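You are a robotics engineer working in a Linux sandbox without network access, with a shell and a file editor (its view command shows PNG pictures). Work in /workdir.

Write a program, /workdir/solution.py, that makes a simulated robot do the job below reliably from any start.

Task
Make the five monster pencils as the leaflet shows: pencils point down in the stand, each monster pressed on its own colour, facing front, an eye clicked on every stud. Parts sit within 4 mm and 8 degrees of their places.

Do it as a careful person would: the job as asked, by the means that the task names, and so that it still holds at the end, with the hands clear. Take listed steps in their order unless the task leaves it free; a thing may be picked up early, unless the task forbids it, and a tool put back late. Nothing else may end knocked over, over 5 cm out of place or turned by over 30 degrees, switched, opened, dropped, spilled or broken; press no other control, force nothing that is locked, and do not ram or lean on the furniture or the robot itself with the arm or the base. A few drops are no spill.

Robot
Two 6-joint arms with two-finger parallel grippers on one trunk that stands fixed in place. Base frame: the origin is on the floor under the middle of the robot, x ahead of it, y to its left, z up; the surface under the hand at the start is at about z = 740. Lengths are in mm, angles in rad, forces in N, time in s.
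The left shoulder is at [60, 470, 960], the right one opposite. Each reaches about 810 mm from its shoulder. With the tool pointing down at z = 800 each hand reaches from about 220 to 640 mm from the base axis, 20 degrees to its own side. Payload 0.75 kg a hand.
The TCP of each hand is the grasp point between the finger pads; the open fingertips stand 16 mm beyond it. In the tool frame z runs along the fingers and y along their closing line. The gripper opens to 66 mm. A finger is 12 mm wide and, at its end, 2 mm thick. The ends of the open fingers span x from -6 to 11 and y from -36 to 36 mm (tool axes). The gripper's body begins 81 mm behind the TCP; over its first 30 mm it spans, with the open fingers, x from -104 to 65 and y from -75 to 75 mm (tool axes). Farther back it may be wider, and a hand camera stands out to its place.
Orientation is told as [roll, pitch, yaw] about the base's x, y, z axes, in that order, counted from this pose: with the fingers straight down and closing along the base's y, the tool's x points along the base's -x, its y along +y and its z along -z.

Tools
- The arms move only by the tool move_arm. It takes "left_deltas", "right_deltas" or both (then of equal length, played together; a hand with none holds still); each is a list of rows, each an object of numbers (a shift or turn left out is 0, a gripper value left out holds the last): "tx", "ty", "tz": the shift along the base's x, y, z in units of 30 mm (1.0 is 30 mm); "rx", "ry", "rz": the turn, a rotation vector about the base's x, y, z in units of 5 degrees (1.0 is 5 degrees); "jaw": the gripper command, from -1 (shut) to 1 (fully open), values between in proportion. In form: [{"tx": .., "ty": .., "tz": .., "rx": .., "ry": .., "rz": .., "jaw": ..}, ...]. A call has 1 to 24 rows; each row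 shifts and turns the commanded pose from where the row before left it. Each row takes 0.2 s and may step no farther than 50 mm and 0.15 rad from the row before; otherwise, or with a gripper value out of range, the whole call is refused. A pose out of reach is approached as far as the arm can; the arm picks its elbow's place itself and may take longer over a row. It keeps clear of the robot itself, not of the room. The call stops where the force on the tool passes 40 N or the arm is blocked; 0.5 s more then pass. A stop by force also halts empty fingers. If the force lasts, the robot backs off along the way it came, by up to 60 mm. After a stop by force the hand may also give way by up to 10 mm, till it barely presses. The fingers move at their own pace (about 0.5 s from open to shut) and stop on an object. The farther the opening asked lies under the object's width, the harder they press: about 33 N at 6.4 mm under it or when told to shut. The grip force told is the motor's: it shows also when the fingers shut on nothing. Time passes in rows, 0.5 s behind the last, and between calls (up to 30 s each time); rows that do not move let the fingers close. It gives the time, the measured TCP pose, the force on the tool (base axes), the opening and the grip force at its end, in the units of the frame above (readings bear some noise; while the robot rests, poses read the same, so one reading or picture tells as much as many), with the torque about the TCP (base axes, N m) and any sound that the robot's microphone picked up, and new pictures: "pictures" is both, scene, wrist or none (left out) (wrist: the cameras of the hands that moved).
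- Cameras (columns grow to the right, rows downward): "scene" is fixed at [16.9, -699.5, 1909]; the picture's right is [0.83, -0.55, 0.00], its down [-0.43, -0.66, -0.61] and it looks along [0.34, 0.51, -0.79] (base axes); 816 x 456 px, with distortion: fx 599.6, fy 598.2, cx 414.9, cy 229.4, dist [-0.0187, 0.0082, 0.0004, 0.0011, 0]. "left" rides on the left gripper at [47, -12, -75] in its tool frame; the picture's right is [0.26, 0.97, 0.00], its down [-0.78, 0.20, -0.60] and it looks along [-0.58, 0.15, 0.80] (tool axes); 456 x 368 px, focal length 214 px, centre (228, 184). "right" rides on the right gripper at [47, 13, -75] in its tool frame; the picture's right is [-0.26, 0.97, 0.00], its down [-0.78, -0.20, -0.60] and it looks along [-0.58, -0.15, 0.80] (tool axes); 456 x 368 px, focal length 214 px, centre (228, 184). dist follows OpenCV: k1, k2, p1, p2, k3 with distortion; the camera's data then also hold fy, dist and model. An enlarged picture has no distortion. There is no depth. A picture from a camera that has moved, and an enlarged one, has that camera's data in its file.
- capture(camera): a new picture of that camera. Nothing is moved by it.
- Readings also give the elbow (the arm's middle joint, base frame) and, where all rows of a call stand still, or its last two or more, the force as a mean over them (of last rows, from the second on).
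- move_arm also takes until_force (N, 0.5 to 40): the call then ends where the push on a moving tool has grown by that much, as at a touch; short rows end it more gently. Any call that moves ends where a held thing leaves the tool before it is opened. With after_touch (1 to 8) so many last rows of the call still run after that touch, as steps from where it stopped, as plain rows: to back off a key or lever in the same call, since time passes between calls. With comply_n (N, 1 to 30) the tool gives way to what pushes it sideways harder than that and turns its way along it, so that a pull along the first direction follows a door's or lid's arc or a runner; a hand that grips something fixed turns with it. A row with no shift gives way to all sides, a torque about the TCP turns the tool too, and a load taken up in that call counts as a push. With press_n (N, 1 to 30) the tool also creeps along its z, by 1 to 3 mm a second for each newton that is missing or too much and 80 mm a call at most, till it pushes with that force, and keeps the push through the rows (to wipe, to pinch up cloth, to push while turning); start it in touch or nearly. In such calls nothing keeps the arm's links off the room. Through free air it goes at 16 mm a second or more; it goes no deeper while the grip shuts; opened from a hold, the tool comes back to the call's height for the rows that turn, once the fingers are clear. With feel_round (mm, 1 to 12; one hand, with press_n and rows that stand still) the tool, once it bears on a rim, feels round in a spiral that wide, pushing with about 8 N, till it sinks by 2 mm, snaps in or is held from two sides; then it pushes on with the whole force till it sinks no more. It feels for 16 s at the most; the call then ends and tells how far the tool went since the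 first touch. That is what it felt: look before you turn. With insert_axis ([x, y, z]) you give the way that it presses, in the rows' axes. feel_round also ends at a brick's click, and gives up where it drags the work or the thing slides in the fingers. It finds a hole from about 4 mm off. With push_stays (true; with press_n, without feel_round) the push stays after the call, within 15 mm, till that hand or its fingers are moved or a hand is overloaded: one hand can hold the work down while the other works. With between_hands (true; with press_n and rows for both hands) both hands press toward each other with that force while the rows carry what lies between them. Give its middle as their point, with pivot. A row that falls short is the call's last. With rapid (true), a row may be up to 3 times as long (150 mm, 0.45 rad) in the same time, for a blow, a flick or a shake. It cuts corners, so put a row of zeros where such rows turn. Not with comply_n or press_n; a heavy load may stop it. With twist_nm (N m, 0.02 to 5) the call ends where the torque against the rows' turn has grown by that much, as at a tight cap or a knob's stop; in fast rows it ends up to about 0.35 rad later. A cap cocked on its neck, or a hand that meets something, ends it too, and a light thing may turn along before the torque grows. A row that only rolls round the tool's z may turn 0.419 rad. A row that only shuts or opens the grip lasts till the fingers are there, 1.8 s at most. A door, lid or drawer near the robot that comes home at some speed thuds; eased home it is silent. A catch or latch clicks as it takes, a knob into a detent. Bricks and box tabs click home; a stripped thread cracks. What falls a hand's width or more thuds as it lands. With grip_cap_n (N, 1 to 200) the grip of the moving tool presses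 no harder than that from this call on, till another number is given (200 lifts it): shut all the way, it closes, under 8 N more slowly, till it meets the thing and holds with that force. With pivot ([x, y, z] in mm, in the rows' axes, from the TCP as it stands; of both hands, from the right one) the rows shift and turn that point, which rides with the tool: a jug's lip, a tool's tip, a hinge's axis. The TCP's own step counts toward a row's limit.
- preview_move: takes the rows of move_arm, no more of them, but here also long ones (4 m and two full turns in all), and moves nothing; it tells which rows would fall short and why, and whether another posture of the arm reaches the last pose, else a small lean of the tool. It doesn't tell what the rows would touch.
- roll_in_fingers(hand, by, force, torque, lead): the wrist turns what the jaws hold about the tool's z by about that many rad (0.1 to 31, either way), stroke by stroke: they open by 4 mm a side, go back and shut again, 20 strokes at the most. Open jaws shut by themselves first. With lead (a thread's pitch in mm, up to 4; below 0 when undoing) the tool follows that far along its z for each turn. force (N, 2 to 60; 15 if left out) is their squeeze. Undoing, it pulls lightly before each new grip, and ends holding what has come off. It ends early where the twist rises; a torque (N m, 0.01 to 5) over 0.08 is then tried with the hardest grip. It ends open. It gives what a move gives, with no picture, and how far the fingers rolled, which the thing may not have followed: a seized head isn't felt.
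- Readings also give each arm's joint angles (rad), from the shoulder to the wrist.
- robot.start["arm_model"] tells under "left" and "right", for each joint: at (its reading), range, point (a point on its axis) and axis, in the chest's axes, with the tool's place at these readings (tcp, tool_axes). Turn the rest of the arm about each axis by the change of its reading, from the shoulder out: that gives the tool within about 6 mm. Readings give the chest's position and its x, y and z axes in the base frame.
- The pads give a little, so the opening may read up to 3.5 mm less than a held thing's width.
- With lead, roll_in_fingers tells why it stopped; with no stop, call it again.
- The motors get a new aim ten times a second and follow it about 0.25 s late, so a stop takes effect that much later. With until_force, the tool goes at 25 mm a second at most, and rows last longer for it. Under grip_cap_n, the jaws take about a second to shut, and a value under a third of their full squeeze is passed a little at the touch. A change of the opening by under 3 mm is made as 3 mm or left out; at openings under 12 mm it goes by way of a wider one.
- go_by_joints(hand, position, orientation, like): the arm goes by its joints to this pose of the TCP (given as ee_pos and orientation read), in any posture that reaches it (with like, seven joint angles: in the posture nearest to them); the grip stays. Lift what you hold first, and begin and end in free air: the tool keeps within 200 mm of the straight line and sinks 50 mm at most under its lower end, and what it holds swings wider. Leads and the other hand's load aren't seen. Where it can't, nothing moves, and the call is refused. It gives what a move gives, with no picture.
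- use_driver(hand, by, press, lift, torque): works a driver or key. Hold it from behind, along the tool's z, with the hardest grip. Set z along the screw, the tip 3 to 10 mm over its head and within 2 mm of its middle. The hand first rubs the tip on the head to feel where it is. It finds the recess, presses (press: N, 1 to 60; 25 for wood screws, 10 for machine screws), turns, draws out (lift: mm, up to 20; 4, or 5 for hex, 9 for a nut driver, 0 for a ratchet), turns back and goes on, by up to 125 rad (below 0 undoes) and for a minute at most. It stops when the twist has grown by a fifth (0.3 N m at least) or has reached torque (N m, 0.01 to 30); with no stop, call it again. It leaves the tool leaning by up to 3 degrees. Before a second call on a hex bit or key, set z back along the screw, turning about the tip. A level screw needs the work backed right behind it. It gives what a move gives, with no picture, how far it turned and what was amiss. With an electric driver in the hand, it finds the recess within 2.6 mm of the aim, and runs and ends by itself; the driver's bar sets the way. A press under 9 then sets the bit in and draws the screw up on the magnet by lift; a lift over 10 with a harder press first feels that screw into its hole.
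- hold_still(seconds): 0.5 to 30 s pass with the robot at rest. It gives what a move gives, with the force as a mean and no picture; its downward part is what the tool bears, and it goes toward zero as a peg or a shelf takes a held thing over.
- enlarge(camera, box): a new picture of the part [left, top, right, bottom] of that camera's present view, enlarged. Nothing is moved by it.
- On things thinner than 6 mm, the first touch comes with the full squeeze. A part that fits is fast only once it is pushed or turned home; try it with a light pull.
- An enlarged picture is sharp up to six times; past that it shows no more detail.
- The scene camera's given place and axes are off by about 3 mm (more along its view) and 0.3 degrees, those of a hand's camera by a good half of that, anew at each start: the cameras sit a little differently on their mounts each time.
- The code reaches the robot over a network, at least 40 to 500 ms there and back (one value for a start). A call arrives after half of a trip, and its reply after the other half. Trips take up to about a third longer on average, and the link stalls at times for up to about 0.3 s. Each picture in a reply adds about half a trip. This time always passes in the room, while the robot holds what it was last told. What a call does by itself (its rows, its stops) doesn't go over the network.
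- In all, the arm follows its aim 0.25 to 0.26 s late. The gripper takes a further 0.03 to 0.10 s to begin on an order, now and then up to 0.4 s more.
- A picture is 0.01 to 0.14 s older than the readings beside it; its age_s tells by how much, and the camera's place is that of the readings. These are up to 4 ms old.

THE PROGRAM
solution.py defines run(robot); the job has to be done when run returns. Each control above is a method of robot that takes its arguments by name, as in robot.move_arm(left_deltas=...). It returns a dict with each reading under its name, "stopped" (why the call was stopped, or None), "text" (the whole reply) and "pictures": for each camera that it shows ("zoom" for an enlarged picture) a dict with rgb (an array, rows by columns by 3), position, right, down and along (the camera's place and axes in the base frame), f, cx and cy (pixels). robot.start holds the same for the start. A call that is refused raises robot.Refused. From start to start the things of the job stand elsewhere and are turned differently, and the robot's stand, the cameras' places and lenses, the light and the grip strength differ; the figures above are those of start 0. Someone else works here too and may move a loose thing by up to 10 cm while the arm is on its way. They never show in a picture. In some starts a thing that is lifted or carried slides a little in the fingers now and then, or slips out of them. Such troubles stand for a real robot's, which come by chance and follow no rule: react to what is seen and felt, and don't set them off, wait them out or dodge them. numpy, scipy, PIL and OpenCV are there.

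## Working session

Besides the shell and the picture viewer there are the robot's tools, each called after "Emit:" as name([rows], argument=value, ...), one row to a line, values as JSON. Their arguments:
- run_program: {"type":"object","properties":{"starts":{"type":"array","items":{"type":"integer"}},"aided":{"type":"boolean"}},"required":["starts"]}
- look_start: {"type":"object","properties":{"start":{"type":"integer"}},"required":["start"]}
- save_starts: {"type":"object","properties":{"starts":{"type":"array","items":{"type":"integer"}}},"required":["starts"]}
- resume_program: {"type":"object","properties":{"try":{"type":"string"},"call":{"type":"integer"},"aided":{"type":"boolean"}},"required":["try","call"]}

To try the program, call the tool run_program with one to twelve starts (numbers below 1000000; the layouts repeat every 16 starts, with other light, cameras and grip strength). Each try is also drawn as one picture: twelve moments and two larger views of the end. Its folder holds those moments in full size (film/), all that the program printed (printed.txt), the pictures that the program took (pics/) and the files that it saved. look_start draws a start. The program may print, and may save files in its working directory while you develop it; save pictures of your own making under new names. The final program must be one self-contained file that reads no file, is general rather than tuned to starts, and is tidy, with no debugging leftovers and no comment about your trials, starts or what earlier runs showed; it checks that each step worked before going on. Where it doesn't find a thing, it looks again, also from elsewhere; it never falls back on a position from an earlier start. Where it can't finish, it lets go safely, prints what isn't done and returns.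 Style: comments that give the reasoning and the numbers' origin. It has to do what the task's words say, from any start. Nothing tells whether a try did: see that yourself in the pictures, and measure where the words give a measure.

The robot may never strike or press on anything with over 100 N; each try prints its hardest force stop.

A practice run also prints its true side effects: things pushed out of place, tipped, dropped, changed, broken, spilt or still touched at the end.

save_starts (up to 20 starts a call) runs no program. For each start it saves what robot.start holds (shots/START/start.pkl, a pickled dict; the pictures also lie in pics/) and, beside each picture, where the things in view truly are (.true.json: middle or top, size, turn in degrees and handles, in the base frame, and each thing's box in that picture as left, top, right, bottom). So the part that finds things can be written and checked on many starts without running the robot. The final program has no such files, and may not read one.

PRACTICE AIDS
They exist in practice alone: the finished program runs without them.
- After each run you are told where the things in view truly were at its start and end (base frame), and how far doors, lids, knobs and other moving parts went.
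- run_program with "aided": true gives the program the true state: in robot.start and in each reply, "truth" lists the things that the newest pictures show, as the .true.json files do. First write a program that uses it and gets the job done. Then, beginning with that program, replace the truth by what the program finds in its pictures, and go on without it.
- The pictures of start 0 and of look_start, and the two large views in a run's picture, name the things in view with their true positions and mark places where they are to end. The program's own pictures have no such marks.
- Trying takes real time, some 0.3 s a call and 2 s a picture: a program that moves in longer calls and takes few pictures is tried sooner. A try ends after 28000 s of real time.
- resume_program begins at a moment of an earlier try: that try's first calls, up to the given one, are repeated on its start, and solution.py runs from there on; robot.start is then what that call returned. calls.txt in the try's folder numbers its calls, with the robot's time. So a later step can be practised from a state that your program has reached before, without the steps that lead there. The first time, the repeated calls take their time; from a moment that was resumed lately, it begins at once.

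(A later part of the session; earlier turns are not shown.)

```bash
cd /workdir; cat src/a_geo.py src/b_arm.py
```

```text
"""Make the five monster pencils: pencils into the stand, monsters onto them, eyes onto the studs.

Lengths are in mm, angles in rad unless a name or comment says degrees, all in the base frame.
"""
import itertools
from typing import NamedTuple

import cv2
import numpy as np
from scipy.sparse import coo_matrix
from scipy.sparse.csgraph import connected_components
from scipy.spatial.transform import Rotation
import pickle, time, os  #dev
np.set_printoptions(suppress=True, precision=1, linewidth=200)  #dev
OUT = open(os.environ.get('LOGF', 'o.txt'), 'w', buffering=1)  #dev
def log(*a): print(*[round(float(x), 2) if isinstance(x, (float, np.floating)) else x for x in a], file=OUT)  #dev

# ---------------------------------------------------------------- geometry

UP = np.array([0., 0., 1.])
DOWNWARD = np.diag([-1., 1., -1.])      # the tool's axes where its orientation reads [0, 0, 0]
norm = np.linalg.norm


class Trouble(Exception):
    """A step could not be done as planned; the message says what was seen."""


class Missing(Trouble):
    """A thing is not where it was last seen."""


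class Unseen(Trouble):
    """No camera can be brought to face a thing."""


def ramp(x, zero, one):
    return np.clip((x - zero) / (one - zero), 0, 1)


def unit(v):
    return v / norm(v, axis=-1, keepdims=True)


def turn(axis, angle):
    """Rotation about base axis 0, 1 or 2; an array of angles gives an array of matrices."""
    i, j = (axis + 1) % 3, (axis + 2) % 3
    R = np.zeros(np.shape(angle) + (3, 3))
    R[..., axis, axis] = 1
    R[..., i, i] = R[..., j, j] = np.cos(angle)
    R[..., j, i] = np.sin(angle)
    R[..., i, j] = -np.sin(angle)
    return R


def rotation(vector):
    return Rotation.from_rotvec(vector).as_matrix()


def turn_between(R0, R1):
    """Rotation vector, in base axes, that takes R0 to R1."""
    return Rotation.from_matrix(R1 @ np.swapaxes(R0, -1, -2)).as_rotvec()


def tool(azimuth, tilt, roll=0):
    """Tool axes, from degrees: the fingers lean `tilt` from straight down toward `azimuth`.

    With roll 0 they close level and the hand's camera is on the underside.
    """
    a, t, r = (np.radians(x) for x in (azimuth, tilt, roll))
    return turn(2, a) @ turn(1, -t) @ DOWNWARD @ turn(2, r)


def heading(v):
    return np.arctan2(v[..., 1], v[..., 0])


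def wrap(angle):
    return (angle + np.pi) % (2 * np.pi) - np.pi


def combinations(*values):
    """Every combination of the given values, as one flat array for each argument."""
    return [g.ravel() for g in np.meshgrid(*values, indexing='ij')]


def solid(centre, half=(0, 0, 0), radius=0., axes=np.eye(3)):
    """A box of the given half sizes, grown by `radius`: so also a ball or a rod."""
    return np.r_[centre, half, radius, axes.ravel()]


def rod(a, b, radius):
    z = unit(b - a)
    x = unit(np.cross(z, [0.36, 0.48, 0.8]))
    return solid((a + b) / 2, (0, 0, norm(b - a) / 2), radius, np.stack([x, np.cross(z, x), z], 1))


def distance(points, solids):
    """How far each point is from the nearest of the solids; below zero inside one."""
    best = np.full(points.shape[:-1], np.inf)
    for s in solids:
        beyond = np.abs((points - s[:3]) @ s[7:].reshape(3, 3)) - s[3:6]
        d = np.sqrt((np.maximum(beyond, 0) ** 2).sum(-1)) + np.minimum(beyond.max(-1), 0) - s[6]
        best = np.minimum(best, d)
    return best


# ---------------------------------------------------------------- the arms

# Link lengths and joint ranges are those of robot.start["arm_model"], less its idle third joint.
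# The wrist's pitch is kept above 0.25 and the elbow above 0.6: where two axes line up, or the
# arm is straight, rows fall short.
UPPER_ARM = np.array([59.55, 0., 300.])
FOREARM, HAND = 300., 199.7
LOWEST = np.array([-3.0, -1.75, 0.6, -2.98, 0.25, -2.98])
HIGHEST = np.array([3.0, 1.17, 2.95, 2.98, 2.1, 2.98])
# Measured on the joints: how far an aim has to reverse before the joint follows (friction),
# how far a joint hangs under its aim, and how far it gives for each N mm of load.
PLAY = np.array([5, 34, 12, 7, 7, 7]) * 1e-3
SAG = np.array([0, 16, 5, 0, 2, 0]) * 1e-3
GIVE = np.array([4, 5, 1.5, 17, 3.5, 40]) * 1e-6
OPEN = 66.
PARKED = np.array([0.25, -0.5, 2.1, 0., 1.3, 0.2])      # drawn back, high over its own side


def hand_balls(side, gap):
    """Balls (x, y, z, radius in tool axes) that fill the hand at an opening.

    A finger is a wedge, 12 wide and 2.5 thick at its end and 58 by 20 at its root. Behind the
    fingers come their rail, the motor, the camera on one side and its counterweight on the other.
    """
    balls = []
    for z, across, finger in itertools.product((14.8, 11, 6, 0, -9, -21, -36, -54), (-1, 0, 1), (-1, 1)):
        back = 17 - z
        radius = 1.25 + 0.128 * back
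        balls.append((2.5 - 0.035 * back + across * (5.7 + 0.33 * back - radius),
                      finger * (gap / 2 + 1.25 + 0.238 * back), z, radius))
    balls += [(x, y, -84, 13) for x in (-6, 18) for y in np.linspace(-63, 63, 8)]
    balls += [(-3, 0, z, 40) for z in (-125, -160, -200)]
    balls += [(53, 15 * side, -81, 17), (38, 12 * side, -95, 16), (-82, 0, -105, 30), (-50, 0, -120, 22)]
    return np.array(balls, float)


def way_out(R):
    """The way off a part: in the plane between the pads, half way between upward and backward."""
    return unit(UP - R[2, 1] * R[:, 1] - R[:, 2])


class Grip(NamedTuple):
    """A part's origin and axes in the tool's axes; or arrays of them, for many grips."""
    at: np.ndarray
    axes: np.ndarray

    def pose(self, place, axes):
        """The tool's pose when the part has this one."""
        R = axes @ np.swapaxes(self.axes, -1, -2)
        return place - (R @ self.at[..., None])[..., 0], R

    def only(self, index):
        return Grip(self.at[index], self.axes[index])


class Arm:
    """One arm: its kinematics, what it must keep clear of, and its moves.

    `q` are the true joint angles (the readings plus the calibrated offsets). The tool
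    move_arm takes shifts of a commanded pose; `aim` is that pose, kept as joint readings.
    """

    def __init__(self, rig, name):
        self.rig, self.name = rig, name
        self.side = 1 if name == 'right' else -1
        self.shoulder = np.array([60., -470. * self.side, 960.])
        self.offset = np.zeros(6)
        self.slack = np.zeros(6)        # which end of its play each joint lies at
        self.held = self.origin = None      # the part in the hand and where it lay
        self.grip = self.imprint = None     # how it sits there and how it looked when gripped
        self.balance = np.ones(3)       # the camera's white balance
        self.reading = None
        start = rig.robot.start
        self.read(start)
        self.aim = self.reading.copy()
        p, R = self.pose()
        camera = (start.get('pictures') or {}).get(name) or rig.robot.capture(camera=name)['pictures'][name]  #dev
        #final camera = start['pictures'][name]
        axes = Rotation.from_matrix(np.stack([camera[k] for k in ('right', 'down', 'along')], 1)).as_matrix()
        self.mount = self.told_mount = R.T @ (camera['position'] - p), R.T @ axes
        self.lens = camera['f'], np.array([camera['cx'], camera['cy']]), np.array(camera['rgb'].shape[1::-1])

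    # -- kinematics

    def chain(self, q):
        """Elbow, wrist, TCP and tool axes for one set of joint angles or an array of them."""
        waist = turn(2, self.side * q[..., 0])
        elbow = self.shoulder + waist @ turn(1, q[..., 1]) @ UPPER_ARM
        forearm = waist @ turn(1, q[..., 1] + q[..., 2])
        wrist = elbow + FOREARM * forearm[..., 2]
        R = forearm @ turn(2, self.side * q[..., 3]) @ turn(1, q[..., 4]) @ turn(2, self.side * q[..., 5])
        return elbow, wrist, wrist + HAND * R[..., 2], R

    def joints(self, p, R):
        """Joint angles for tool poses, elbow up and wrist pitched forward; NaN out of reach."""
        w = p - HAND * R[..., 2] - self.shoulder
        upper, crank = norm(UPPER_ARM), np.arctan2(UPPER_ARM[0], UPPER_ARM[2])
        bend = np.arccos(np.clip(((w * w).sum(-1) - upper ** 2 - FOREARM ** 2) / (2 * upper * FOREARM), -1, 1))
        lean = (np.arctan2(norm(w[..., :2], axis=-1), w[..., 2])
                - np.arctan2(FOREARM * np.sin(bend), upper + FOREARM * np.cos(bend)))
        M = np.swapaxes(turn(2, heading(w)) @ turn(1, lean + bend), -1, -2) @ R
        q = np.stack([self.side * heading(w), lean - crank, bend + crank,
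                      self.side * np.arctan2(M[..., 1, 2], M[..., 0, 2]), np.arccos(np.clip(M[..., 2, 2], -1, 1)),
                      self.side * np.arctan2(M[..., 2, 1], -M[..., 2, 0])], -1)
        return np.where(((q > LOWEST) & (q < HIGHEST)).all(-1, keepdims=True), q, np.nan)

    def jacobian(self, q, point=np.zeros(3)):
        """Shift of a point of the tool (three rows) and its turn (three more) for each joint."""
        _, _, p, R = self.chain(np.r_[[q], q + 1e-5 * np.eye(6)])
        p = p + R @ point
        return np.c_[p[1:] - p[0], turn_between(R[0], R[1:])].T / 1e-5

    @staticmethod
    def strain(q):
        """Zero well within the joints' ranges, one at an end of one, infinite out of reach."""
        margin = np.minimum(q - LOWEST, HIGHEST - q)
        return np.nan_to_num((np.maximum(1 - margin / 0.35, 0) ** 2).sum(-1), nan=np.inf)

    @property
    def q(self):
        return self.reading + self.offset

    def pose(self):
        return self.chain(self.q)[2:]

    def where(self, point):
        p, R = self.pose()
        return p + R @ point

    def local(self, point):
        p, R = self.pose()
        return R.T @ (point - p)

    def read(self, reply):
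        """Take over a reply. The joint readings are coarse (1.5 mrad), so the told pose refines them."""
        q = np.delete(reply[self.name + '_joint angles'], 2)
        _, _, p, R = self.chain(q)
        told = Rotation.from_euler('xyz', reply[self.name + '_orientation']).as_matrix() @ DOWNWARD
        weight = 1 / np.repeat([0.12, 1e-3, 6e-4], [3, 3, 6])
        miss = np.r_[reply[self.name + '_ee_pos'] - p, turn_between(R, told), np.zeros(6)]
        q = q + np.linalg.lstsq(np.r_[self.jacobian(q), np.eye(6)] * weight[:, None], miss * weight, rcond=None)[0]
        if self.reading is not None:    # a joint that creeps toward its aim uses up its slack
            self.slack = np.clip(self.slack - (q - self.reading), -PLAY / 2, PLAY / 2)
        self.reading = q
        self.gap = reply[self.name + '_finger_gap']
        self.force = np.array(reply.get(self.name + '_mean force', reply[self.name + '_force']))
        if self.held:
            self.held.move(self.where(self.grip.at), self.pose()[1] @ self.grip.axes)

    def hold(self, part):
        """Note that the part, where it now is, rides with the tool."""
        self.held, self.grip = part, Grip(self.local(part.place), self.pose()[1].T @ part.axes)
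        part.known = False

    def lose(self):
        """Note that the hand is empty; gives what it held."""
        part, self.held, self.grip = self.held, None, None
        return part

    # -- keeping clear

    def solids(self, q=None):
        """This arm as an obstacle for the other one."""
        elbow, wrist, p, R = self.chain(self.q if q is None else q)
        half = self.gap / 2
        return ([rod(self.shoulder, elbow, 55), rod(elbow, wrist, 48), rod(wrist, p - 125 * R[:, 2], 42),
                 solid(p + R @ [6, 0, -84], (24, 75, 12), 0, R),
                 solid(p + R @ [0, 0, -50], (24, half + 22, 22), 3, R),
                 solid(p + R @ [2, 0, -18], (15, half + 12, 12), 2, R),
                 solid(p + R @ [2, 0, 5], (9, half + 5, 11), 1, R)]
                + [solid(p + R @ b[:3], radius=b[3]) for b in hand_balls(self.side, 0)[-4:]])

    def balls(self):
        """Balls that fill the hand as it now is, and then its load."""
        balls = hand_balls(self.side, self.gap)
        if self.held:
            load = self.held.balls()
            balls = np.r_[balls, np.c_[self.grip.at + load[:, :3] @ self.grip.axes.T, load[:, 3]]]
        return balls

    def clearance(self, q, solids, gap=None):
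        """Least distance of hand, forearm and load from the solids; -inf for a pose out of reach.

        With a gap, it is that of the hand alone at this opening.
        """
        q = np.atleast_2d(q)
        clear = np.full(len(q), -np.inf)
        reached = ~np.isnan(q[:, 0])
        elbow, wrist, p, R = self.chain(q[reached])
        balls = self.balls() if gap is None else hand_balls(self.side, gap)
        forearm = elbow[:, None] + np.linspace(0, 0.85, 6)[:, None] * (wrist - elbow)[:, None]
        points = np.concatenate([p[:, None] + balls[:, :3] @ np.swapaxes(R, 1, 2), forearm], 1)
        clear[reached] = (distance(points, solids) - np.r_[balls[:, 3], np.full(6, 45)]).min(1, initial=np.inf)
        return clear

    def obstacles(self, without=()):
        return self.rig.world.solids((self.held, *without)) + self.rig.other(self).solids()

    def between(self, q0, q1, step):
        """Joint angles from q0 (left out) to q1, so close that no part of the hand moves over `step`."""
        lever = np.array([650, 650, 480, 220, 220, 130])
        n = int(max(norm((q1 - q0) * lever) / step, np.abs(q1 - q0).sum() / 0.145)) + 1   # a row turns 0.15 at most
        return q0 + (q1 - q0) * np.arange(1, n + 1)[:, None] / n

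    def route(self, goal, solids):
        """Corners of a clear way in joint space: straight, or by random poses above the two ends."""
        ends = np.array([self.q, goal])
        at_ends = self.clearance(ends, solids)
        tcp = self.chain(ends)[2]

        def clear(q0, q1, strict):
            # 22 mm covers the arm's lag and sag; next to an end the room there has to do
            way = self.between(q0, q1, 14)
            from_ends = norm(self.chain(way)[2][:, None] - tcp, axis=2)
            wanted = np.minimum((at_ends - 3 + 0.25 * strict * from_ends).min(1), 12 + 10 * strict)
            return (self.clearance(way, solids) > wanted).all()

        if clear(*ends, 1):
            return [goal]
        rng = np.random.default_rng(self.rig.calls)
        trees = [[[ends[0]]], [[ends[1]]]]
        for attempt in range(900):
            k, strict, wild = attempt % 2, ramp(attempt, 700, 60), rng.random()
            branch = trees[k][rng.integers(len(trees[k]))] if attempt % 6 > 1 and attempt > 30 else trees[k][0]
            _, _, p, R = self.chain(branch[-1])
            via = self.joints(p + rng.uniform([-120, -60, 0], [30, 60, 140]) * [wild, wild, 1],
                              rotation(rng.normal(0, 0.15 * wild, 3)) @ R)
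            if np.isnan(via[0]) or attempt % 5 == 4:
                via = branch[-1] + rng.uniform(0.1, 0.7, 6) * (PARKED - branch[-1])
            if not clear(branch[-1], via, strict):
                continue
            trees[k].append(branch + [via])
            for far in trees[1 - k][:1] + trees[1 - k][1:][-3:]:
                if clear(via, far[-1], strict):
                    corners = trees[k][-1] + far[::-1]
                    if attempt > 60: log('  route attempts', attempt)  #dev
                    return (corners[::-1] if k else corners)[1:]
        raise Trouble('no clear way for the %s arm' % self.name)

    # -- moving

    def send(self, aims, hold=0, jaw=None, **options):
        """Play joint aims as rows, then `hold` still rows. Gives the last reply."""
        _, _, p, R = self.chain(np.array([self.aim, *aims]))
        rows = []
        if len(aims):
            steps = np.c_[np.diff(p, axis=0) / 30, np.degrees(turn_between(R[:-1], R[1:])) / 5]
            rows = [dict(zip(('tx', 'ty', 'tz', 'rx', 'ry', 'rz'), step)) for step in steps.tolist()]
        rows += [{'tx': 0.} for _ in range(hold)]
        if jaw is not None:
            rows[0]['jaw'] = float(np.clip(2 * jaw / OPEN - 1, -1, 1))
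        for first in range(0, len(rows), 24):
            reply = self.rig.call('move_arm', **{self.name + '_deltas': rows[first:first + 24]}, **options)
            if reply['stopped']:        # the robot then takes the measured pose as the commanded one
                self.aim, self.slack = self.reading.copy(), np.zeros(6)
                raise Trouble('the %s arm was stopped: %s' % (self.name, reply['stopped']))
        if len(aims):
            self.aim = aims[-1].copy()
        return reply

    def follow(self, way, step, anew=False, **options):
        """Go through true joint angles. Each aim leads its joint by half the play, so none lags.

        A short move keeps the sag that the arm has now; a long one (`anew`) starts from the usual.
        """
        hang = -SAG if anew else self.aim - self.reading - self.slack
        slack, last, aims = self.slack, self.q, [self.aim]
        for q, size in zip(way, np.broadcast_to(step, len(way))):
            slack, last = np.clip(slack + 6 * (q - last), -PLAY / 2, PLAY / 2), q
            aims += list(self.between(aims[-1], q - self.offset + hang + slack, min(size, 28)))
        reply = self.send(aims[1:], **options)
        self.slack = slack
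        return reply

    def travel(self, goal, without=(), **options):
        """Go to joint angles by a clear way, slowly where things are near."""
        if np.isnan(goal).any():
            raise Trouble('the %s arm cannot reach its goal' % self.name)
        solids = self.obstacles(without)
        corners = [self.q] + self.route(goal, solids)
        way = np.concatenate([self.between(a, b, 24) for a, b in zip(corners, corners[1:])])
        room = self.clearance(way, solids)
        log('  travel', self.name, self.chain(goal)[2], len(corners) - 2, 'room', room.min())  #dev
        self.follow(way, np.clip(0.6 * room, 8, 28), anew=True, **options)
        if np.abs(self.aim - self.reading).max() > 0.07: log('   lag', (self.aim - self.reading) * 1000, self.reading * 10)  #dev
        (_, _, p, R), (_, _, aimed, turned) = self.chain(self.reading), self.chain(self.aim)
        if norm(aimed - p) > 40 or norm(turn_between(R, turned)) > 0.17:     # twice the most lag: a row fell short
            self.aim, self.slack = self.reading - SAG, np.zeros(6)
            raise Trouble('the %s arm did not get where it was sent' % self.name)

    def straight(self, p, R):
        """Joint angles along a straight line of the tool, about every 5 mm."""
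        p0, R0 = self.pose()
        swing = turn_between(R0, R)
        share = np.linspace(0, 1, int(max(norm(p - p0) / 5, norm(swing) / 0.03)) + 2)[1:, None]
        return self.joints(p0 + share * (p - p0), rotation(share * swing) @ R0)

    def slide(self, p, R=None, step=10, **options):
        """Move the tool straight to a pose, `step` mm a row."""
        way = self.straight(p, self.pose()[1] if R is None else R)
        if np.isnan(way).any() or np.abs(np.diff(np.r_[[self.q], way], axis=0)).max() > 0.4:
            raise Trouble('the %s arm cannot go straight there' % self.name)
        stride = max(1, int(step / 8))
        return self.follow(way[::-stride][::-1], 1.6 * step, **options)

    def retreat(self, shift):
        """Move the tool straight by so much, or as far as it reaches."""
        p, R = self.pose()
        way = self.straight(p + shift, R)
        way = way[np.logical_and.accumulate(np.abs(np.diff(np.r_[[self.q], way], axis=0)).max(1) < 0.2)]
        self.follow(way, 13, hold=1)

    def nudge(self, point, target, R, within, sink=0.):
        """One correction of a point of the tool toward a target, by the readings.

        A joint that has to reverse first crosses its play, which is uncertain; so this uses the
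        set of joints that promises the least miss, in units of `within`, that doubt counted in.
        With `sink`, the shoulder lowers the aim by so much while the others keep the line.
        """
        J, within = self.jacobian(self.q, point), np.array(within)
        miss = np.r_[target - self.where(point), turn_between(self.pose()[1], R)]
        used, drive = np.array(list(itertools.product((0., 1.), repeat=6))), np.zeros(6)
        if sink:
            drive[1] = sink / -J[2, 1]
            used, miss, within[2] = used[used[:, 1] == 0], miss - J @ drive, np.inf
            drive[1] += 0.8 * (np.sign(sink) * PLAY[1] / 2 - self.slack[1])
        J, miss = J / within[:, None], miss / within
        Js = J * used[:, None]
        moves = np.linalg.solve(np.swapaxes(Js, 1, 2) @ Js + 100 * np.eye(6), (miss @ Js)[..., None])[..., 0]
        cross = (np.sign(moves) * PLAY / 2 - self.slack) * used
        doubt = norm(J, axis=0) * (0.12 * np.abs(cross) + 0.15 * np.abs(moves))
        best = np.argmin(((moves @ J.T - miss) ** 2 + doubt ** 2).sum(1))
        change, before, slack = drive + moves[best] + 0.7 * cross[best], self.reading, self.slack
        reply = self.send(self.between(self.aim, self.aim + change, 20), hold=1)
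        went = self.reading - before
        self.slack = np.where((np.abs(went) > 2e-3) & (went * change > 0), np.sign(change) * PLAY / 2,
                              np.clip(slack + change - went, -PLAY / 2, PLAY / 2))
        return reply

    def settle(self, point, target, R, within, tries):
        """Correct till the miss (three shifts, three turns) is within bounds, or the tries are used up."""
        for attempt in range(tries + 1):
            miss = np.r_[target - self.where(point), turn_between(self.pose()[1], R)]
            if (np.abs(miss) < within).all() or attempt == tries:
                log('   settle', self.name, attempt, miss[:3], np.degrees(miss[3:]))  #dev
                return
            self.nudge(point, target, R, within)

    def drift(self, point):
        """How the tool turns for each mm that a point of it sinks while the wrist's joints rest."""
        J = self.jacobian(self.q, point)
        return J[3:, :3] @ np.linalg.solve(J[:3, :3], -UP)

    def give(self, point):
        """How far the shoulder gives for each newton that pushes a point of the tool upward."""
        return GIVE[1] * -self.jacobian(self.q, point)[2, 1]

    def lag(self, point):
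        """The shoulder's lag behind its aim, as a push downward at a point of the tool; friction is in it."""
        return (self.aim - self.reading)[1] / self.give(point)

    def relax(self, point, friction):
        """Aim at where the arm is, so that it pushes no more and stays when it lets go.

        `friction` is the lag at which the arm sank through free air.
        """
        self.slack, hang = np.array([0, PLAY[1] / 6, 0, 0, 0, 0]), -SAG
        hang[1] = friction * self.give(point) - PLAY[1] / 3
        self.send(self.between(self.aim, self.reading + hang, 20), hold=1)

    def draw(self, point, way, far):
        """Raise a point of the tool by `far` along a line, keeping to it by the readings.

        A part that has clicked is never pulled: it would bring its pencil along.
        """
        start, R = self.where(point), self.pose()[1]
        for _ in range(int(far / 6) + 4):
            risen = self.where(point)[2] - start[2]
            if risen > far or self.held and self.rig.clicked():
                break
            self.nudge(point, start + way * (risen + 5) / way[2], R, (0.6, 0.6, 1, 0.012, 0.012, 0.03), -6)
            log('    draw', self.where(point) - start - way * (self.where(point)[2] - start[2]) / way[2], self.where(point)[2] - start[2], np.degrees(turn_between(R, self.pose()[1])), self.force)  #dev

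    def fingers(self, gap, **options):
        return self.send([], hold=4, jaw=gap, **options)

    def park(self):
        if norm(self.q - PARKED) > 0.2:
            self.travel(PARKED)

    # -- its camera

    def view(self, picture, reading=None):
        _, _, p, R = self.chain(self.q if reading is None else reading + self.offset)
        view = View(picture, p + R @ self.mount[0], R @ self.mount[1], self.balance)
        balls = hand_balls(self.side, self.gap)[:48]
        for finger in balls[0::2], balls[1::2]:
            skin = finger[:, None, :3] + (finger[:, None, 3:] + 1) * np.r_[np.eye(3), -np.eye(3)]
            outline = np.clip(view.project(p + skin.reshape(-1, 3) @ R.T), -9999, 9999)
            cv2.fillConvexPoly(view.open, cv2.convexHull(outline.astype(np.int32)), 0)
        return view

    def picture(self):
        """The whole picture, taken at rest."""
        return self.send([], hold=1, pictures='wrist')['pictures'][self.name]

    def pixel(self, point):
        """Where the camera shows a point of the tool, and how many pixels a mm is there (more off its axis)."""
        seen = (point - self.mount[0]) @ self.mount[1]
        (f, middle, _), deep = self.lens, np.maximum(seen[..., 2], 1)
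        return f * seen[..., :2] / deep[..., None] + middle, f * norm(seen, axis=-1) / deep ** 2

    def outlook(self, points):
        """How many mm round points of the tool the camera shows, past the fingers and the load."""
        at, large = self.pixel(points)
        balls = self.balls() if self.held else hand_balls(self.side, OPEN)
        balls = balls[balls[:, 2] > -60]
        sight, to_ball = points - self.mount[0], balls[:, :3] - self.mount[0]
        apart = np.arccos(unit(sight) @ unit(to_ball).T) - balls[:, 3] / norm(to_ball, axis=1)
        return np.minimum(np.minimum(at, self.lens[2] - at).min(1) / large, apart.min(1) * norm(sight, axis=1))

    def enlarged(self, point, half):
        """An enlarged picture of all within `half` mm of a point of the tool."""
        (at, large), size = self.pixel(point), self.lens[2]
        if (at < 0).any() or (at > size).any():
            raise Trouble('the %s camera does not face the thing' % self.name)
        scale = np.clip(2 * half * large / size[1], 1 / 6, 1)      # six times enlarged is as sharp as it gets
        corner = np.clip(at - size * scale / 2, 0, size * (1 - scale))
        box = np.r_[corner, corner + size * scale].round().astype(int).tolist()
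        return self.rig.call('enlarge', camera=self.name, box=box)['pictures']['zoom']

    def zoom(self, point, half):
        picture = self.enlarged(self.local(point), half)
        view, (_, _, p, R) = self.view(picture), self.chain(self.reading)
        view.place += picture['position'] - p - R @ self.told_mount[0]      # the arm creeps on after a move
        self.rig.kept(view)  #dev
        return view


class View:
    """A picture with the calibrated place and axes (right, down, along) of its camera.

    `open` marks what the hand's own fingers leave free.
    """

    def __init__(self, picture, place, axes, balance):
        self.rgb = np.minimum(picture['rgb'] * balance, 255).astype(np.uint8)
        self.place, self.axes, self.open = place, axes, np.ones(self.rgb.shape[:2], np.uint8)
        self.f, self.middle = picture['f'], np.array([picture['cx'], picture['cy']])

    def project(self, points):
        seen = (points - self.place) @ self.axes
        return self.f * seen[..., :2] / np.maximum(seen[..., 2:], 1e-3) + self.middle

    def rays(self, pixels):
        flat = (np.asarray(pixels) - self.middle) / self.f
        return unit(np.concatenate([flat, np.ones_like(flat[..., :1])], -1) @ self.axes.T)

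    def sample(self, points, image=None):
        """The picture (or one made from it) at a 2D array of points; zero outside it."""
        at = np.clip(self.project(points) - 0.5, -9, 9999).astype(np.float32)
        return cv2.remap(self.rgb if image is None else image, at[..., 0], at[..., 1], cv2.INTER_LINEAR)


class Rig:
    """The robot's two arms and the world that they work in."""

    def __init__(self, robot, world):
        self.robot, self.world, self.calls, self.heard = robot, world, 0, ''
        self.failures = 0       # attempts in a row that went wrong
        self.truth, self.nviews, self.tag = robot.start.get('truth'), 0, ''  #dev
        self.arms = Arm(self, 'left'), Arm(self, 'right')

    def other(self, arm):
        return self.arms[arm is self.arms[0]]

    def clicked(self):
        """Whether a snap was heard since a part was last gripped."""
        return 'snap' in self.heard

    def whim(self, shape):
        """Random costs that grow with each failure, so that the next attempt goes another way."""
        return min(self.failures, 4) * np.random.default_rng(self.calls).random(shape)

    def call(self, name, **arguments):
        try:
            reply = getattr(self.robot, name)(**arguments)
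        except self.robot.Refused as refusal:
            raise Trouble('the robot refused: %s' % refusal) from refusal
        self.calls += 1
        self.heard += ''.join(line for line in reply['text'].splitlines() if line.startswith('heard'))
        self.time = reply.get('time', getattr(self, 'time', 0))  #dev
        self.truth = reply.get('truth', self.truth)  #dev
        for line in reply['text'].split('\n'):  #dev
            if not line.startswith(('time', 'left_', 'right_', 'left: ', 'right: ', 'chest', 'taken', 'stops so', 'left joints', 'right joints')) and 'times; it' not in line: log('    >>', self.calls, line)  #dev
        if 'left_joint angles' in reply:
            for arm in self.arms:
                arm.read(reply)
        return reply

    def kept(self, view):  #dev
        self.nviews += 1; view.n = self.nviews; view.truth = self.truth; view.tag = self.tag; view.hands = [(a.pose(), a.gap) for a in self.arms]  #dev
        with open('views.pkl', 'ab') as f: pickle.dump({**view.__dict__, 'call': self.calls}, f)  #dev
        return view  #dev
```

```bash
cd /workdir; cat src/f_close.py src/g_world.py src/h_plan.py
```

```text
# ---------------------------------------------------------------- finding things in close-ups

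# A monster's own axes: x from its face to its back, z up, the origin 27 over its socket's mouth.
# An eye's are alike, with the origin in the middle of the ball.
SOCKET, FLANGE, STUD_APART = -27., 22., 11.5
EYE_RADIUS = 9.5
TWO_EYED = 'purple', 'orange', 'red'
DARK_MOUTHED = 'green', 'orange'


def studs_of(colour):
    """Middles of the flanges' tops, in the monster's axes."""
    return np.array([[0, y, FLANGE] for y in ((STUD_APART, -STUD_APART) if colour in TWO_EYED else (0,))])


def pale(patch):
    """White plastic or yarn: hardly coloured, and not much darker than the brightest round it."""
    bright = np.percentile(patch.grey, 97)
    return ramp(patch.blur(patch.saturation, 0.2), 0.42, 0.22) * ramp(patch.grey, 0.2 * bright, 0.4 * bright)


def grooves(patch):
    """The shade without an eye's fine grooves, how deep those are, and how free of dye each point is."""
    shade = np.log(patch.grey + 20)
    filled = cv2.morphologyEx(shade, cv2.MORPH_CLOSE, np.ones((5, 5)))
    return filled, patch.blur(filled - patch.blur(shade, 0.1), 0.3), ramp(patch.blur(patch.saturation, 0.3), 0.4, 0.2)


def ball_score(patch):
    """An eye's ball: white, ribbed where the mat is smooth, and with a round edge."""
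    filled, ribs, undyed = grooves(patch)
    ribs = ribs * undyed
    ribs = np.clip(ribs / (np.percentile(ribs, 100 - 8 * min(1, 2000 / patch.step ** 2 / ribs.size)) + 1e-3), 0, 1)
    white, disc = ramp(filled - np.percentile(filled, 97), -0.7, -0.2) * undyed, patch.disc(EYE_RADIUS + 0.3)
    ribbed = patch.contrast(ribs, disc, 2.2) + patch.mean(ribs, disc) - patch.ring(ribs, 11, 14)
    return (patch.rim(filled, patch.disc(EYE_RADIUS), 0.3, 0.03) + ribbed / 2) * patch.mean(white, disc) ** 2


def pupil_score(patch):
    """A pupil: a black bead, 6 across, with no black round it."""
    bright = np.percentile(patch.grey, 90)
    return patch.contrast(ramp(patch.grey, 0.42 * bright, 0.25 * bright) * patch.open, patch.disc(3), 1.5)


def seated_score(patch, monster):
    """An eye on its stud. It may be in the hand's shade or before the white leaflet, so its pupil counts too."""
    filled, ribs, undyed = grooves(patch)
    white = undyed * ramp(filled - np.log(np.percentile(patch.grey, 90) + 20), -1.2, -0.8)
    ribs, disc = ramp(ribs, 0.01, 0.06) * white, patch.disc(EYE_RADIUS + 0.3)
    with_collar = disc | patch.outline(13, cylinder(6, -EYE_HEIGHT - 2.3, 0))
    ball = patch.contrast(white, with_collar, 2) + patch.contrast(ribs, disc, 2.2) + patch.mean(ribs, disc)
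    pupil = patch.blur(cv2.dilate(np.maximum(pupil_score(patch), 0), np.ones((13, 13))), 1)       # it may look a little aside
    return np.maximum(ball, 0) * patch.mean(white, disc) ** 2 * (0.3 + patch.seen_from(pupil, monster.axes @ PUPIL))


def stud_score(patch, colour):
    """The middle of a stud's flange, 12 across under a pin 5 high, by its white against the yarn."""
    yarn, stud = patch.tint(colour), patch.outline(11, cylinder(6, -2.3, 0), cylinder(2.2, 0, 5))
    return patch.contrast(pale(patch) * (1 - yarn) - yarn, stud, 2) / 2


def sight_ball(view, guess, reach):
    patch = Patch(view, guess, reach + 14)
    return patch.peak(ball_score(patch), reach)


def sight_stud(view, colour, guess, reach):
    patch = Patch(view, guess, reach + 14)
    return patch.peak(stud_score(patch, colour), reach)


def sight_crown(view, monster, guess, reach, turns=np.radians(np.arange(-12, 13, 4))):
    """The middle between a monster's studs, by these or by the eyes on them; and which turn fits."""
    patch, studs = Patch(view, guess, reach + 30), studs_of(monster.colour) * [1, 1, 0]
    scores = [seated_score(patch, monster) if k in monster.eyes else stud_score(patch, monster.colour)
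              for k in range(len(studs))]
    roots = np.sqrt(np.maximum(scores, 0))      # so that two faint studs count more than one plain one
    studs[list(monster.eyes), 2] = EYE_HEIGHT
    # The guess may be 8 too near or too far, which is 6 per cent of the distance.
    found = [(patch.peak(np.mean([patch.seen_from(root, turn(2, angle) @ monster.axes @ stud * scale)
                                  for root, stud in zip(roots, studs)], 0) ** 2, reach), angle)
             for angle, scale in (itertools.product(turns, (0.94, 1, 1.06)) if len(studs) > 1 else [(0., 1)])]
    return max(found, key=lambda f: f[0].score)


def sight_pupil(view, guess, reach):
    patch = Patch(view, guess, reach + 6)
    return patch.peak(pupil_score(patch), reach)


def sight_seated(view, monster, stud, reach):
    patch = Patch(view, monster.eyes[stud].place, reach + 18)
    return patch.peak(seated_score(patch, monster), reach)


def sight_top(view, colour, guess, reach):
    """A standing pencil's blunt end: the lead, 2 across, in even, bare wood, with the painted shaft under it."""
    patch = Patch(view, guess, reach + 12)
    patch.grey = patch.rgb[..., 0] - 0.4 * np.minimum(patch.rgb[..., 2], patch.rgb[..., 0])     # a glinting lead is dark in this
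    squash = abs(patch.sight[2])
    end, paint = patch.outline(12, cylinder(3.8, 0, 0)), patch.hued(colour) * ramp(patch.saturation, 0.1, 0.3)
    shaft = patch.mean(paint, patch.outline(12, cylinder(2.8, -14, 0)) > end)       # sunlight may bleach it
    mean, square, saturation = (patch.ring(image, 1.6, 3, squash) for image in (patch.grey, patch.grey ** 2, patch.saturation))
    wood = np.interp(saturation, [0.04, 0.12, 0.55, 0.68], [0, 1, 1, 0])
    even = ramp(np.sqrt(np.abs(square - mean ** 2)) / (mean + 3), 0.25, 0.08)
    return patch.peak(patch.dark_spot(1, 2.2, squash) * wood * even * (0.9 + 0.6 * shaft), reach)


def sight_shaft(view, colour, guess, reach):
    """The middle of a standing pencil, 7.5 thick, at the height of the guess."""
    patch = Patch(view, guess, reach + 10)
    across, along = np.abs(np.moveaxis(patch.offsets(8), -1, 0))
    paint = patch.tint(colour)
    score = patch.mean(paint, (across < 3.7) & (along < 6)) - patch.mean(paint, (across > 3.7) & (across < 6) & (along < 6))
    return patch.peak(score * (np.abs(patch.at[..., 1]) < 0.1), reach)


def sight_foot(view, monster):
    """The middle of a held monster's flat underside, seen level: its outline is alike on both sides."""
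    patch = Patch(view, monster.place + (SOCKET + 12) * UP, 32)
    yarn = patch.blur(patch.tint(monster.colour, 1.5), 1) > 0.7      # without its hair; the stand tinges it from below
    middle = len(yarn) // 2

    def extent(lines):
        return np.logical_and.accumulate(lines, 1).sum(1) * patch.step

    under = np.median(extent(yarn.T[middle - 40:middle + 41, middle::-1]))
    band = yarn[np.abs(patch.at[:, 0, 1] + under - 7) < 4.5]      # the fingers end 15 over the underside
    right, left = extent(band[:, middle:]), extent(band[:, middle::-1])
    # Seen at a slant, the nearer end of an oval (half axes 19 and 13, or 19 and 17) looks larger.
    wide = monster.axes[:, 1]
    nearer = (190 if monster.colour in TWO_EYED else 70) * (wide @ patch.sight) * (wide @ patch.directions[0])
    across = np.median(right - left) / 2 + nearer / norm(patch.centre - view.place)
    log('   foot', under, across, np.std(right - left) / 2, np.median(right + left))  #dev
    whole = (right + left > 22) & (right + left < 50) & (np.abs(right - left - 2 * across) < 3.5)
    return Sighting(view.place, patch.centre + np.array([across, -under]) @ patch.directions, whole.mean() * (3 < under < 21))


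def face_turn(view, colour, place, axes, turns):
    """Of these turns about its own z, the one that puts a monster's mouth where it shows; its plainness."""
    patch = Patch(view, place, 34)
    depth, bulge = (16.5, 0.004) if colour in TWO_EYED else (18.5, 0.02)
    y, z = np.meshgrid(np.arange(-13.5, 14, 0.5), np.arange(-6.5, 7, 0.5))
    if colour in DARK_MOUTHED:      # a smile of black thread, 15 wide, with less colour than the yarn round it
        chroma = patch.value * patch.saturation
        thread = ramp(patch.blur(chroma, 0.3) / (patch.blur(chroma, 2.5) + 3), 0.85, 0.35)
        mouth, rest = (np.abs(y) < 7.5) & (np.abs(z + 2 - 0.075 * y * y) < 0.7), 1
    else:                           # a white zigzag
        yarn = np.median(patch.value[(patch.tint(colour) > 0.5) | (norm(patch.at, axis=2) < 3)])
        thread = patch.blur(ramp(patch.saturation, 0.42, 0.22) * ramp(patch.value, 0.6 * yarn, 0.9 * yarn), 0.5)
        mouth, rest = (np.abs(y) < 8.5) & (np.abs(z) < 3), 2
    body, found = patch.blur(patch.hued(colour), 1), [(0., 0.)]
    for angle, height in itertools.product(turns, np.arange(-15, -5, 0.5)):
        turned = axes @ turn(2, angle)
        if turned[:, 0] @ patch.sight > 0.55:
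            sight = place + np.stack([bulge * y * y - depth, y, z + height], -1) @ turned.T - view.place
            on_patch = view.place + sight * ((place - view.place) @ patch.sight / (sight @ patch.sight))[..., None]
            at = ((on_patch - place) @ patch.directions.T / patch.step + len(thread) // 2).astype(np.float32)
            seen, around = (cv2.remap(image, at, None, cv2.INTER_LINEAR) for image in (thread, body))
            found.append(((seen[mouth].mean() - rest * seen[~mouth].mean()) * around[~mouth].mean(), angle))
    scores, angles = np.array(found).T
    off = wrap(angles - angles[scores.argmax()])
    weight = np.maximum(scores - 0.8 * scores.max(), 0) * (np.abs(off) < 0.3) + 1e-12
    return angles[scores.argmax()] + weight @ off / weight.sum(), scores.max()


# ---------------------------------------------------------------- the things on the table

# Each kind as a rounded box in its own axes: half sizes and radius. A pencil's z runs from its
# point to its end.
BODIES = {'pencil': ((0, 0, 83.5), 4.), 'monster': ((4, 10, 9), 13.), 'eye': ((0, 0, 0), 9.5)}


class Part:
    """A pencil, monster or eye, with its origin and axes as last known."""

    def __init__(self, kind, colour, place=np.zeros(3), axes=np.eye(3)):
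        self.kind, self.colour, self.place, self.axes = kind, colour, place, axes
        self.known = False      # it has had a close look since it was last moved
        self.placed, self.doubt = False, 0.
        self.checked = False    # it has been seen in its place
        self.eyes, self.finished = {}, False    # of a monster: its eyes by their studs, and seen so

    def __str__(self):
        return '%s %s' % (self.colour, self.kind)

    def move(self, place, axes):
        """Note a new pose; the eyes on a monster go along."""
        self.place, self.axes = place, axes
        for stud, eye in self.eyes.items():
            eye.move(self.stud(stud) + EYE_HEIGHT * axes[:, 2], axes)

    def stud(self, index):
        return self.place + self.axes @ studs_of(self.colour)[index]

    def bare_studs(self):
        return [k for k in range(len(studs_of(self.colour))) if k not in self.eyes]

    def solid(self):
        return solid(self.place, *BODIES[self.kind], self.axes)

    def balls(self):
        """Balls that fill it, in its own axes."""
        half, radius = BODIES[self.kind]
        centres = np.transpose(combinations(*(np.linspace(-h, h, int(np.ceil(h / radius)) + 1) for h in half)))
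        return np.c_[centres, np.full(len(centres), radius)]


def lying(way):
    """Axes of a lying pencil; its x, which is ahead once it stands, points down."""
    return np.stack([-UP, np.cross(way, -UP), way], 1)


class World:
    """What is known of the table. Until it is surveyed, all up to 80 over it counts as solid."""

    def __init__(self):
        self.surveyed, self.level, self.holes = False, MAT, None
        self.pencils, self.monsters = ({c: Part(kind, c) for c in COLOURS} for kind in ('pencil', 'monster'))
        self.eyes, self.fixtures, self.pegs = [], [], {}
        self.blanks = []        # where an eye seemed to be and none was

    def parts(self):
        return [*self.pencils.values(), *self.monsters.values(), *self.eyes]

    def hole(self, colour):
        return self.holes[list(COLOURS).index(colour)]

    def pencil_top(self, colour):
        """Where an upright pencil ends; that is also the origin of the monster on it."""
        return self.hole(colour) + (PENCIL_LENGTH - HOLE_DEPTH) * UP

    def front(self):
        """The stand's axes: x from its front to its back."""
        return turn(2, heading(self.holes[0] - self.holes[-1]) - np.pi / 2)

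    def solids(self, without=()):
        """The mat, the robot's own plate (up to x 215 and z 833), the stand, and then all else."""
        mat = solid([600, 0, self.level - 500], (600, 1500, 500))
        plate = solid([-285, 0, 333], (500, 1500, 500), 4)
        if self.holes is None:
            return [mat, plate, solid([600, 0, MAT], (400, 1500, 80))]
        stand = solid(self.holes.mean(0) - STAND_HEIGHT / 2 * UP, (*STAND_HALF, STAND_HEIGHT / 2), 0, self.front())
        return [mat, plate, stand] + self.fixtures + [part.solid() for part in self.parts() if part not in without]


# ---------------------------------------------------------------- choosing poses

LIFT = 50.      # a monster's peg is 28 deep in it


def near(solids, point, within):
    return [s for s in solids if distance(point, [s]) < within]


def vantage(arm, points, rises, wish, hidden_by, keep_off):
    """Joint angles for a look at the first of the points that shows them all, and their cost.

    The line of sight rises by one of `rises` (degrees); `wish` puts a cost on its direction. It
    lies in the plane between the open fingers, 10 to 50 degrees off the tool's axis, which may
    be spun round it. It has to pass `hidden_by`, and the arm has to keep off `keep_off`.
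    """
    side, rise, far, off, spin = combinations(np.arange(36), rises, (135, 170, 220, 290, 380),
                                              (10, 30, 50), np.arange(-120, 121, 30.))
    frame = turn(2, np.radians(10 * side)) @ turn(1, -np.radians(rise))
    sight, R = frame[:, :, 0], frame @ turn(0, np.radians(spin)) @ tool(0, 90 - off)
    camera = points[0] - far[:, None] * sight
    p = camera - R @ arm.mount[0]
    q = arm.joints(p, R)
    cost = (arm.strain(q) + 0.12 * np.nan_to_num(np.abs(q - arm.q).sum(1)) + (far - 135) / 90
            + 0.1 * (np.abs(spin) / 90 + np.abs(off - 30) / 20) + wish(sight) + arm.rig.whim(12)[side // 3])
    order = np.flatnonzero(np.isfinite(cost))
    for point in points:
        cost[order] += 4 * ramp(arm.outlook(((point - p[order])[:, None] @ R[order])[:, 0]), 25, 0) ** 2
    order = order[np.argsort(cost[order])]
    line = points[0] + np.linspace(0.06, 1, 30)[:, None, None] * (camera[order] - points[0])
    order = order[distance(line, near(hidden_by, points[0], 380)).min(0) > 5]
    for first in range(0, len(order), 80):
        some = order[first:first + 80]
        some = some[arm.clearance(q[some], keep_off, OPEN) > 16]
        if len(some):
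            return q[some[0]], cost[some[0]]
    return None, np.inf


def grips_for(kind):
    """The ways to hold a kind of part, a cost for each, and the opening to come at it with.

    The pads' middle is at x 2.5, and the fingers end at z 16.
    """
    if kind == 'pencil':        # 10 behind its middle, which is between the rack's rails
        tilt, depth = combinations((70, 80, 90, 60), (8, 13, 15))
        R, cost = tool(0, tilt), np.abs(tilt - 70) / 40 + (depth - 8) / 5
        at = np.c_[np.full(len(R), 2.5), 0 * depth, depth] - 10 * R[:, 2]
        return Grip(at, np.swapaxes(R, 1, 2)), cost, 26.
    if kind == 'monster':       # across its width or its depth, as square as may be
        face, askew, tilt = combinations((0, 90, -90, 180), np.arange(-24, 25, 6.), (28, 34, 40, 46, 52, 60))
        R = tool(face + askew, tilt)
        cost = (askew / 24) ** 2 + 0.2 * (face % 180 > 0) + ((tilt - 38) / 20) ** 2
        return Grip(np.tile([2.5, 0, 6], (len(R), 1)), np.swapaxes(R, 1, 2)), cost, 60.
    # An eye: a pad had better miss the pupil, 3 in radius. Past a roll of 105 the camera can't see
    # under the eye. The fingers reach as far past its middle as keeps their lowest corner 2.8 over its foot.
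    azimuth, tilt, roll = combinations(np.arange(-180, 180, 10.), np.arange(12, 53, 8.), np.arange(-105, 106, 15.))
    R = tool(azimuth, tilt, roll)
    past = (EYE_HEIGHT - 2.8 - np.abs(R[:, 2, :2]) @ [6, 16.5]) / -R[:, 2, 2]
    pupil = np.abs(R[:, :, 1] @ PUPIL)
    cost = 0.3 * (roll / 90) ** 2 + 0.4 * ramp(pupil, 5.5, 7) ** 2 + 6 * (pupil > 7.1) + 0.3 * ramp(past, 5, 3)
    at, fit = np.c_[np.full(len(R), 2.5), 0 * past, 16 - np.minimum(past, 5.5)], (past > 3.2) & (pupil < 8.3)
    return Grip(at[fit], np.swapaxes(R[fit], 1, 2)), cost[fit], 28.


def effort(arm, grips, place, axes, solids, gap, rise=LIFT):
    """For each grip, the cost of holding a part at a pose and `rise` over it; infinite if it can't be.

    A nearly straight elbow and a turned forearm both make fine moves and pushes go astray.
    Fingertips may come close to the mat; from other things the hand should keep 8.
    """
    p, R = grips.pose(place, axes)
    q, above = arm.joints(p, R), arm.joints(p + rise * UP, R)
    elbow = np.minimum(q[..., 2], above[..., 2])
    awkward = 2.5 * ramp(elbow, 1.2, 0.75) ** 2 + 0.3 * (np.abs(q[..., 3]) + np.abs(q - above).sum(-1))
    cost = np.where(elbow > 0.75, arm.strain(q) + arm.strain(above) + awkward, np.inf)
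    reached = np.isfinite(cost)
    room, over_mat = (arm.clearance(q[reached], some, gap) for some in (near(solids[1:], place, 250), solids[:1]))
    tight = 4 * ramp(room, 8, 0) ** 3 + ramp(over_mat, 3, -1) ** 2
    cost[reached] += np.where((room > 0.5) & (over_mat > -0.5), tight, np.inf)
    return cost


def efforts(rig, kind, place, axes, solids, rise=LIFT):
    """The effort for each arm and each grip of a kind of part."""
    grips, _, gap = grips_for(kind)
    return np.array([effort(arm, grips, place, axes, solids, gap, rise) for arm in rig.arms])


def taking(rig, part):
    """The cost of taking a part where it is, for each arm and grip."""
    return grips_for(part.kind)[1] + efforts(rig, part.kind, part.place, part.axes, rig.world.solids([part]))


def cheapest(rig, part, costs):
    """The arm and the grip with the least cost."""
    if not np.isfinite(costs.min()):
        raise Trouble('no hand can bring the %s to its place' % part)
    side, index = np.unravel_index(np.argmin(costs + 0.5 * rig.whim(costs.shape)), costs.shape)
    grip = grips_for(part.kind)[0].only(index)
    log('  grip', part, rig.arms[side].name, 'az', np.degrees(heading(grip.axes[2])), 'tilt', np.degrees(np.arccos(-grip.axes[2, 2])), 'slant', np.degrees(grip.axes[1, 2]), 'xz', grip.axes[0, 2], 'cost', costs.min())  #dev
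    return rig.arms[side], grip


def stops(world, part):
    """Poses of a part at rest on the mat (upright, but a pencil lying) with room for a hand round it.

    The mat reaches 195 in front of the stand's middle.
    """
    x, y = combinations((-95, -120, -145, -165), np.arange(-160, 161, 40))
    spots = world.holes[2] + np.c_[x, y, 0 * x] @ world.front().T
    spots[:, 2] = world.level + {'pencil': 3.5, 'monster': -SOCKET, 'eye': EYE_HEIGHT}[part.kind]
    others = world.solids([part])[1:] + [solid(blank, radius=15) for blank in world.blanks]
    balls = part.balls()
    room = distance(spots + 10 * UP, others)
    poses = [(spot, lying(axes[:, 0]) if part.kind == 'pencil' else axes)
             for spot in spots[room > min(45, room.max() - 8)] for axes in turn(2, np.radians(np.arange(-180, 180, 30)))]
    return [(place, axes) for place, axes in poses
            if (distance(place + balls[:, :3] @ axes.T, near(others, place, 110)) > balls[:, 3] + 12).all()]


class Plan(NamedTuple):
    """What it costs to bring a part to its place; what each arm and grip costs at first; its stop on the mat."""
    cost: float
    taking: np.ndarray
    stop: tuple


def choose(rig, part, placing):
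    """The arm and grip to take a part with; and a pose on the mat, if it has to change grips there.

    `placing` is the cost of doing the job with each arm and grip. A change costs 1, and is
    looked for only where the best single grip is a bad one.
    """
    world, (grips, liking, gap), first = rig.world, grips_for(part.kind), taking(rig, part)
    useful, solids = np.isfinite(np.minimum(first, placing)).any(0), world.solids([part])

    def by_way_of(stop, solids):
        there = np.full(first.shape, np.inf)
        there[:, useful] = [effort(arm, grips.only(useful), *stop, solids, gap) for arm in rig.arms]
        return Plan(np.min(first + there) + np.min(liking + there + placing) + 1, first + there, stop)

    best = Plan(np.min(first + placing), first + placing, None)
    direct = best.cost  #dev
    if best.cost > 4:       # ranked on a bare table first, which is quicker
        for hope in sorted((by_way_of(stop, solids[:3]) for stop in stops(world, part)), key=lambda plan: plan.cost):
            if hope.cost < best.cost:
                best = min(best, by_way_of(hope.stop, solids), key=lambda plan: plan.cost)
    cost, stop = best.cost, best.stop  #dev
    log('  choose', cost, direct, stop and (stop[0], np.degrees(heading(stop[1][:, 0])).round()))  #dev
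    return *cheapest(rig, part, best.taking), best.stop
```

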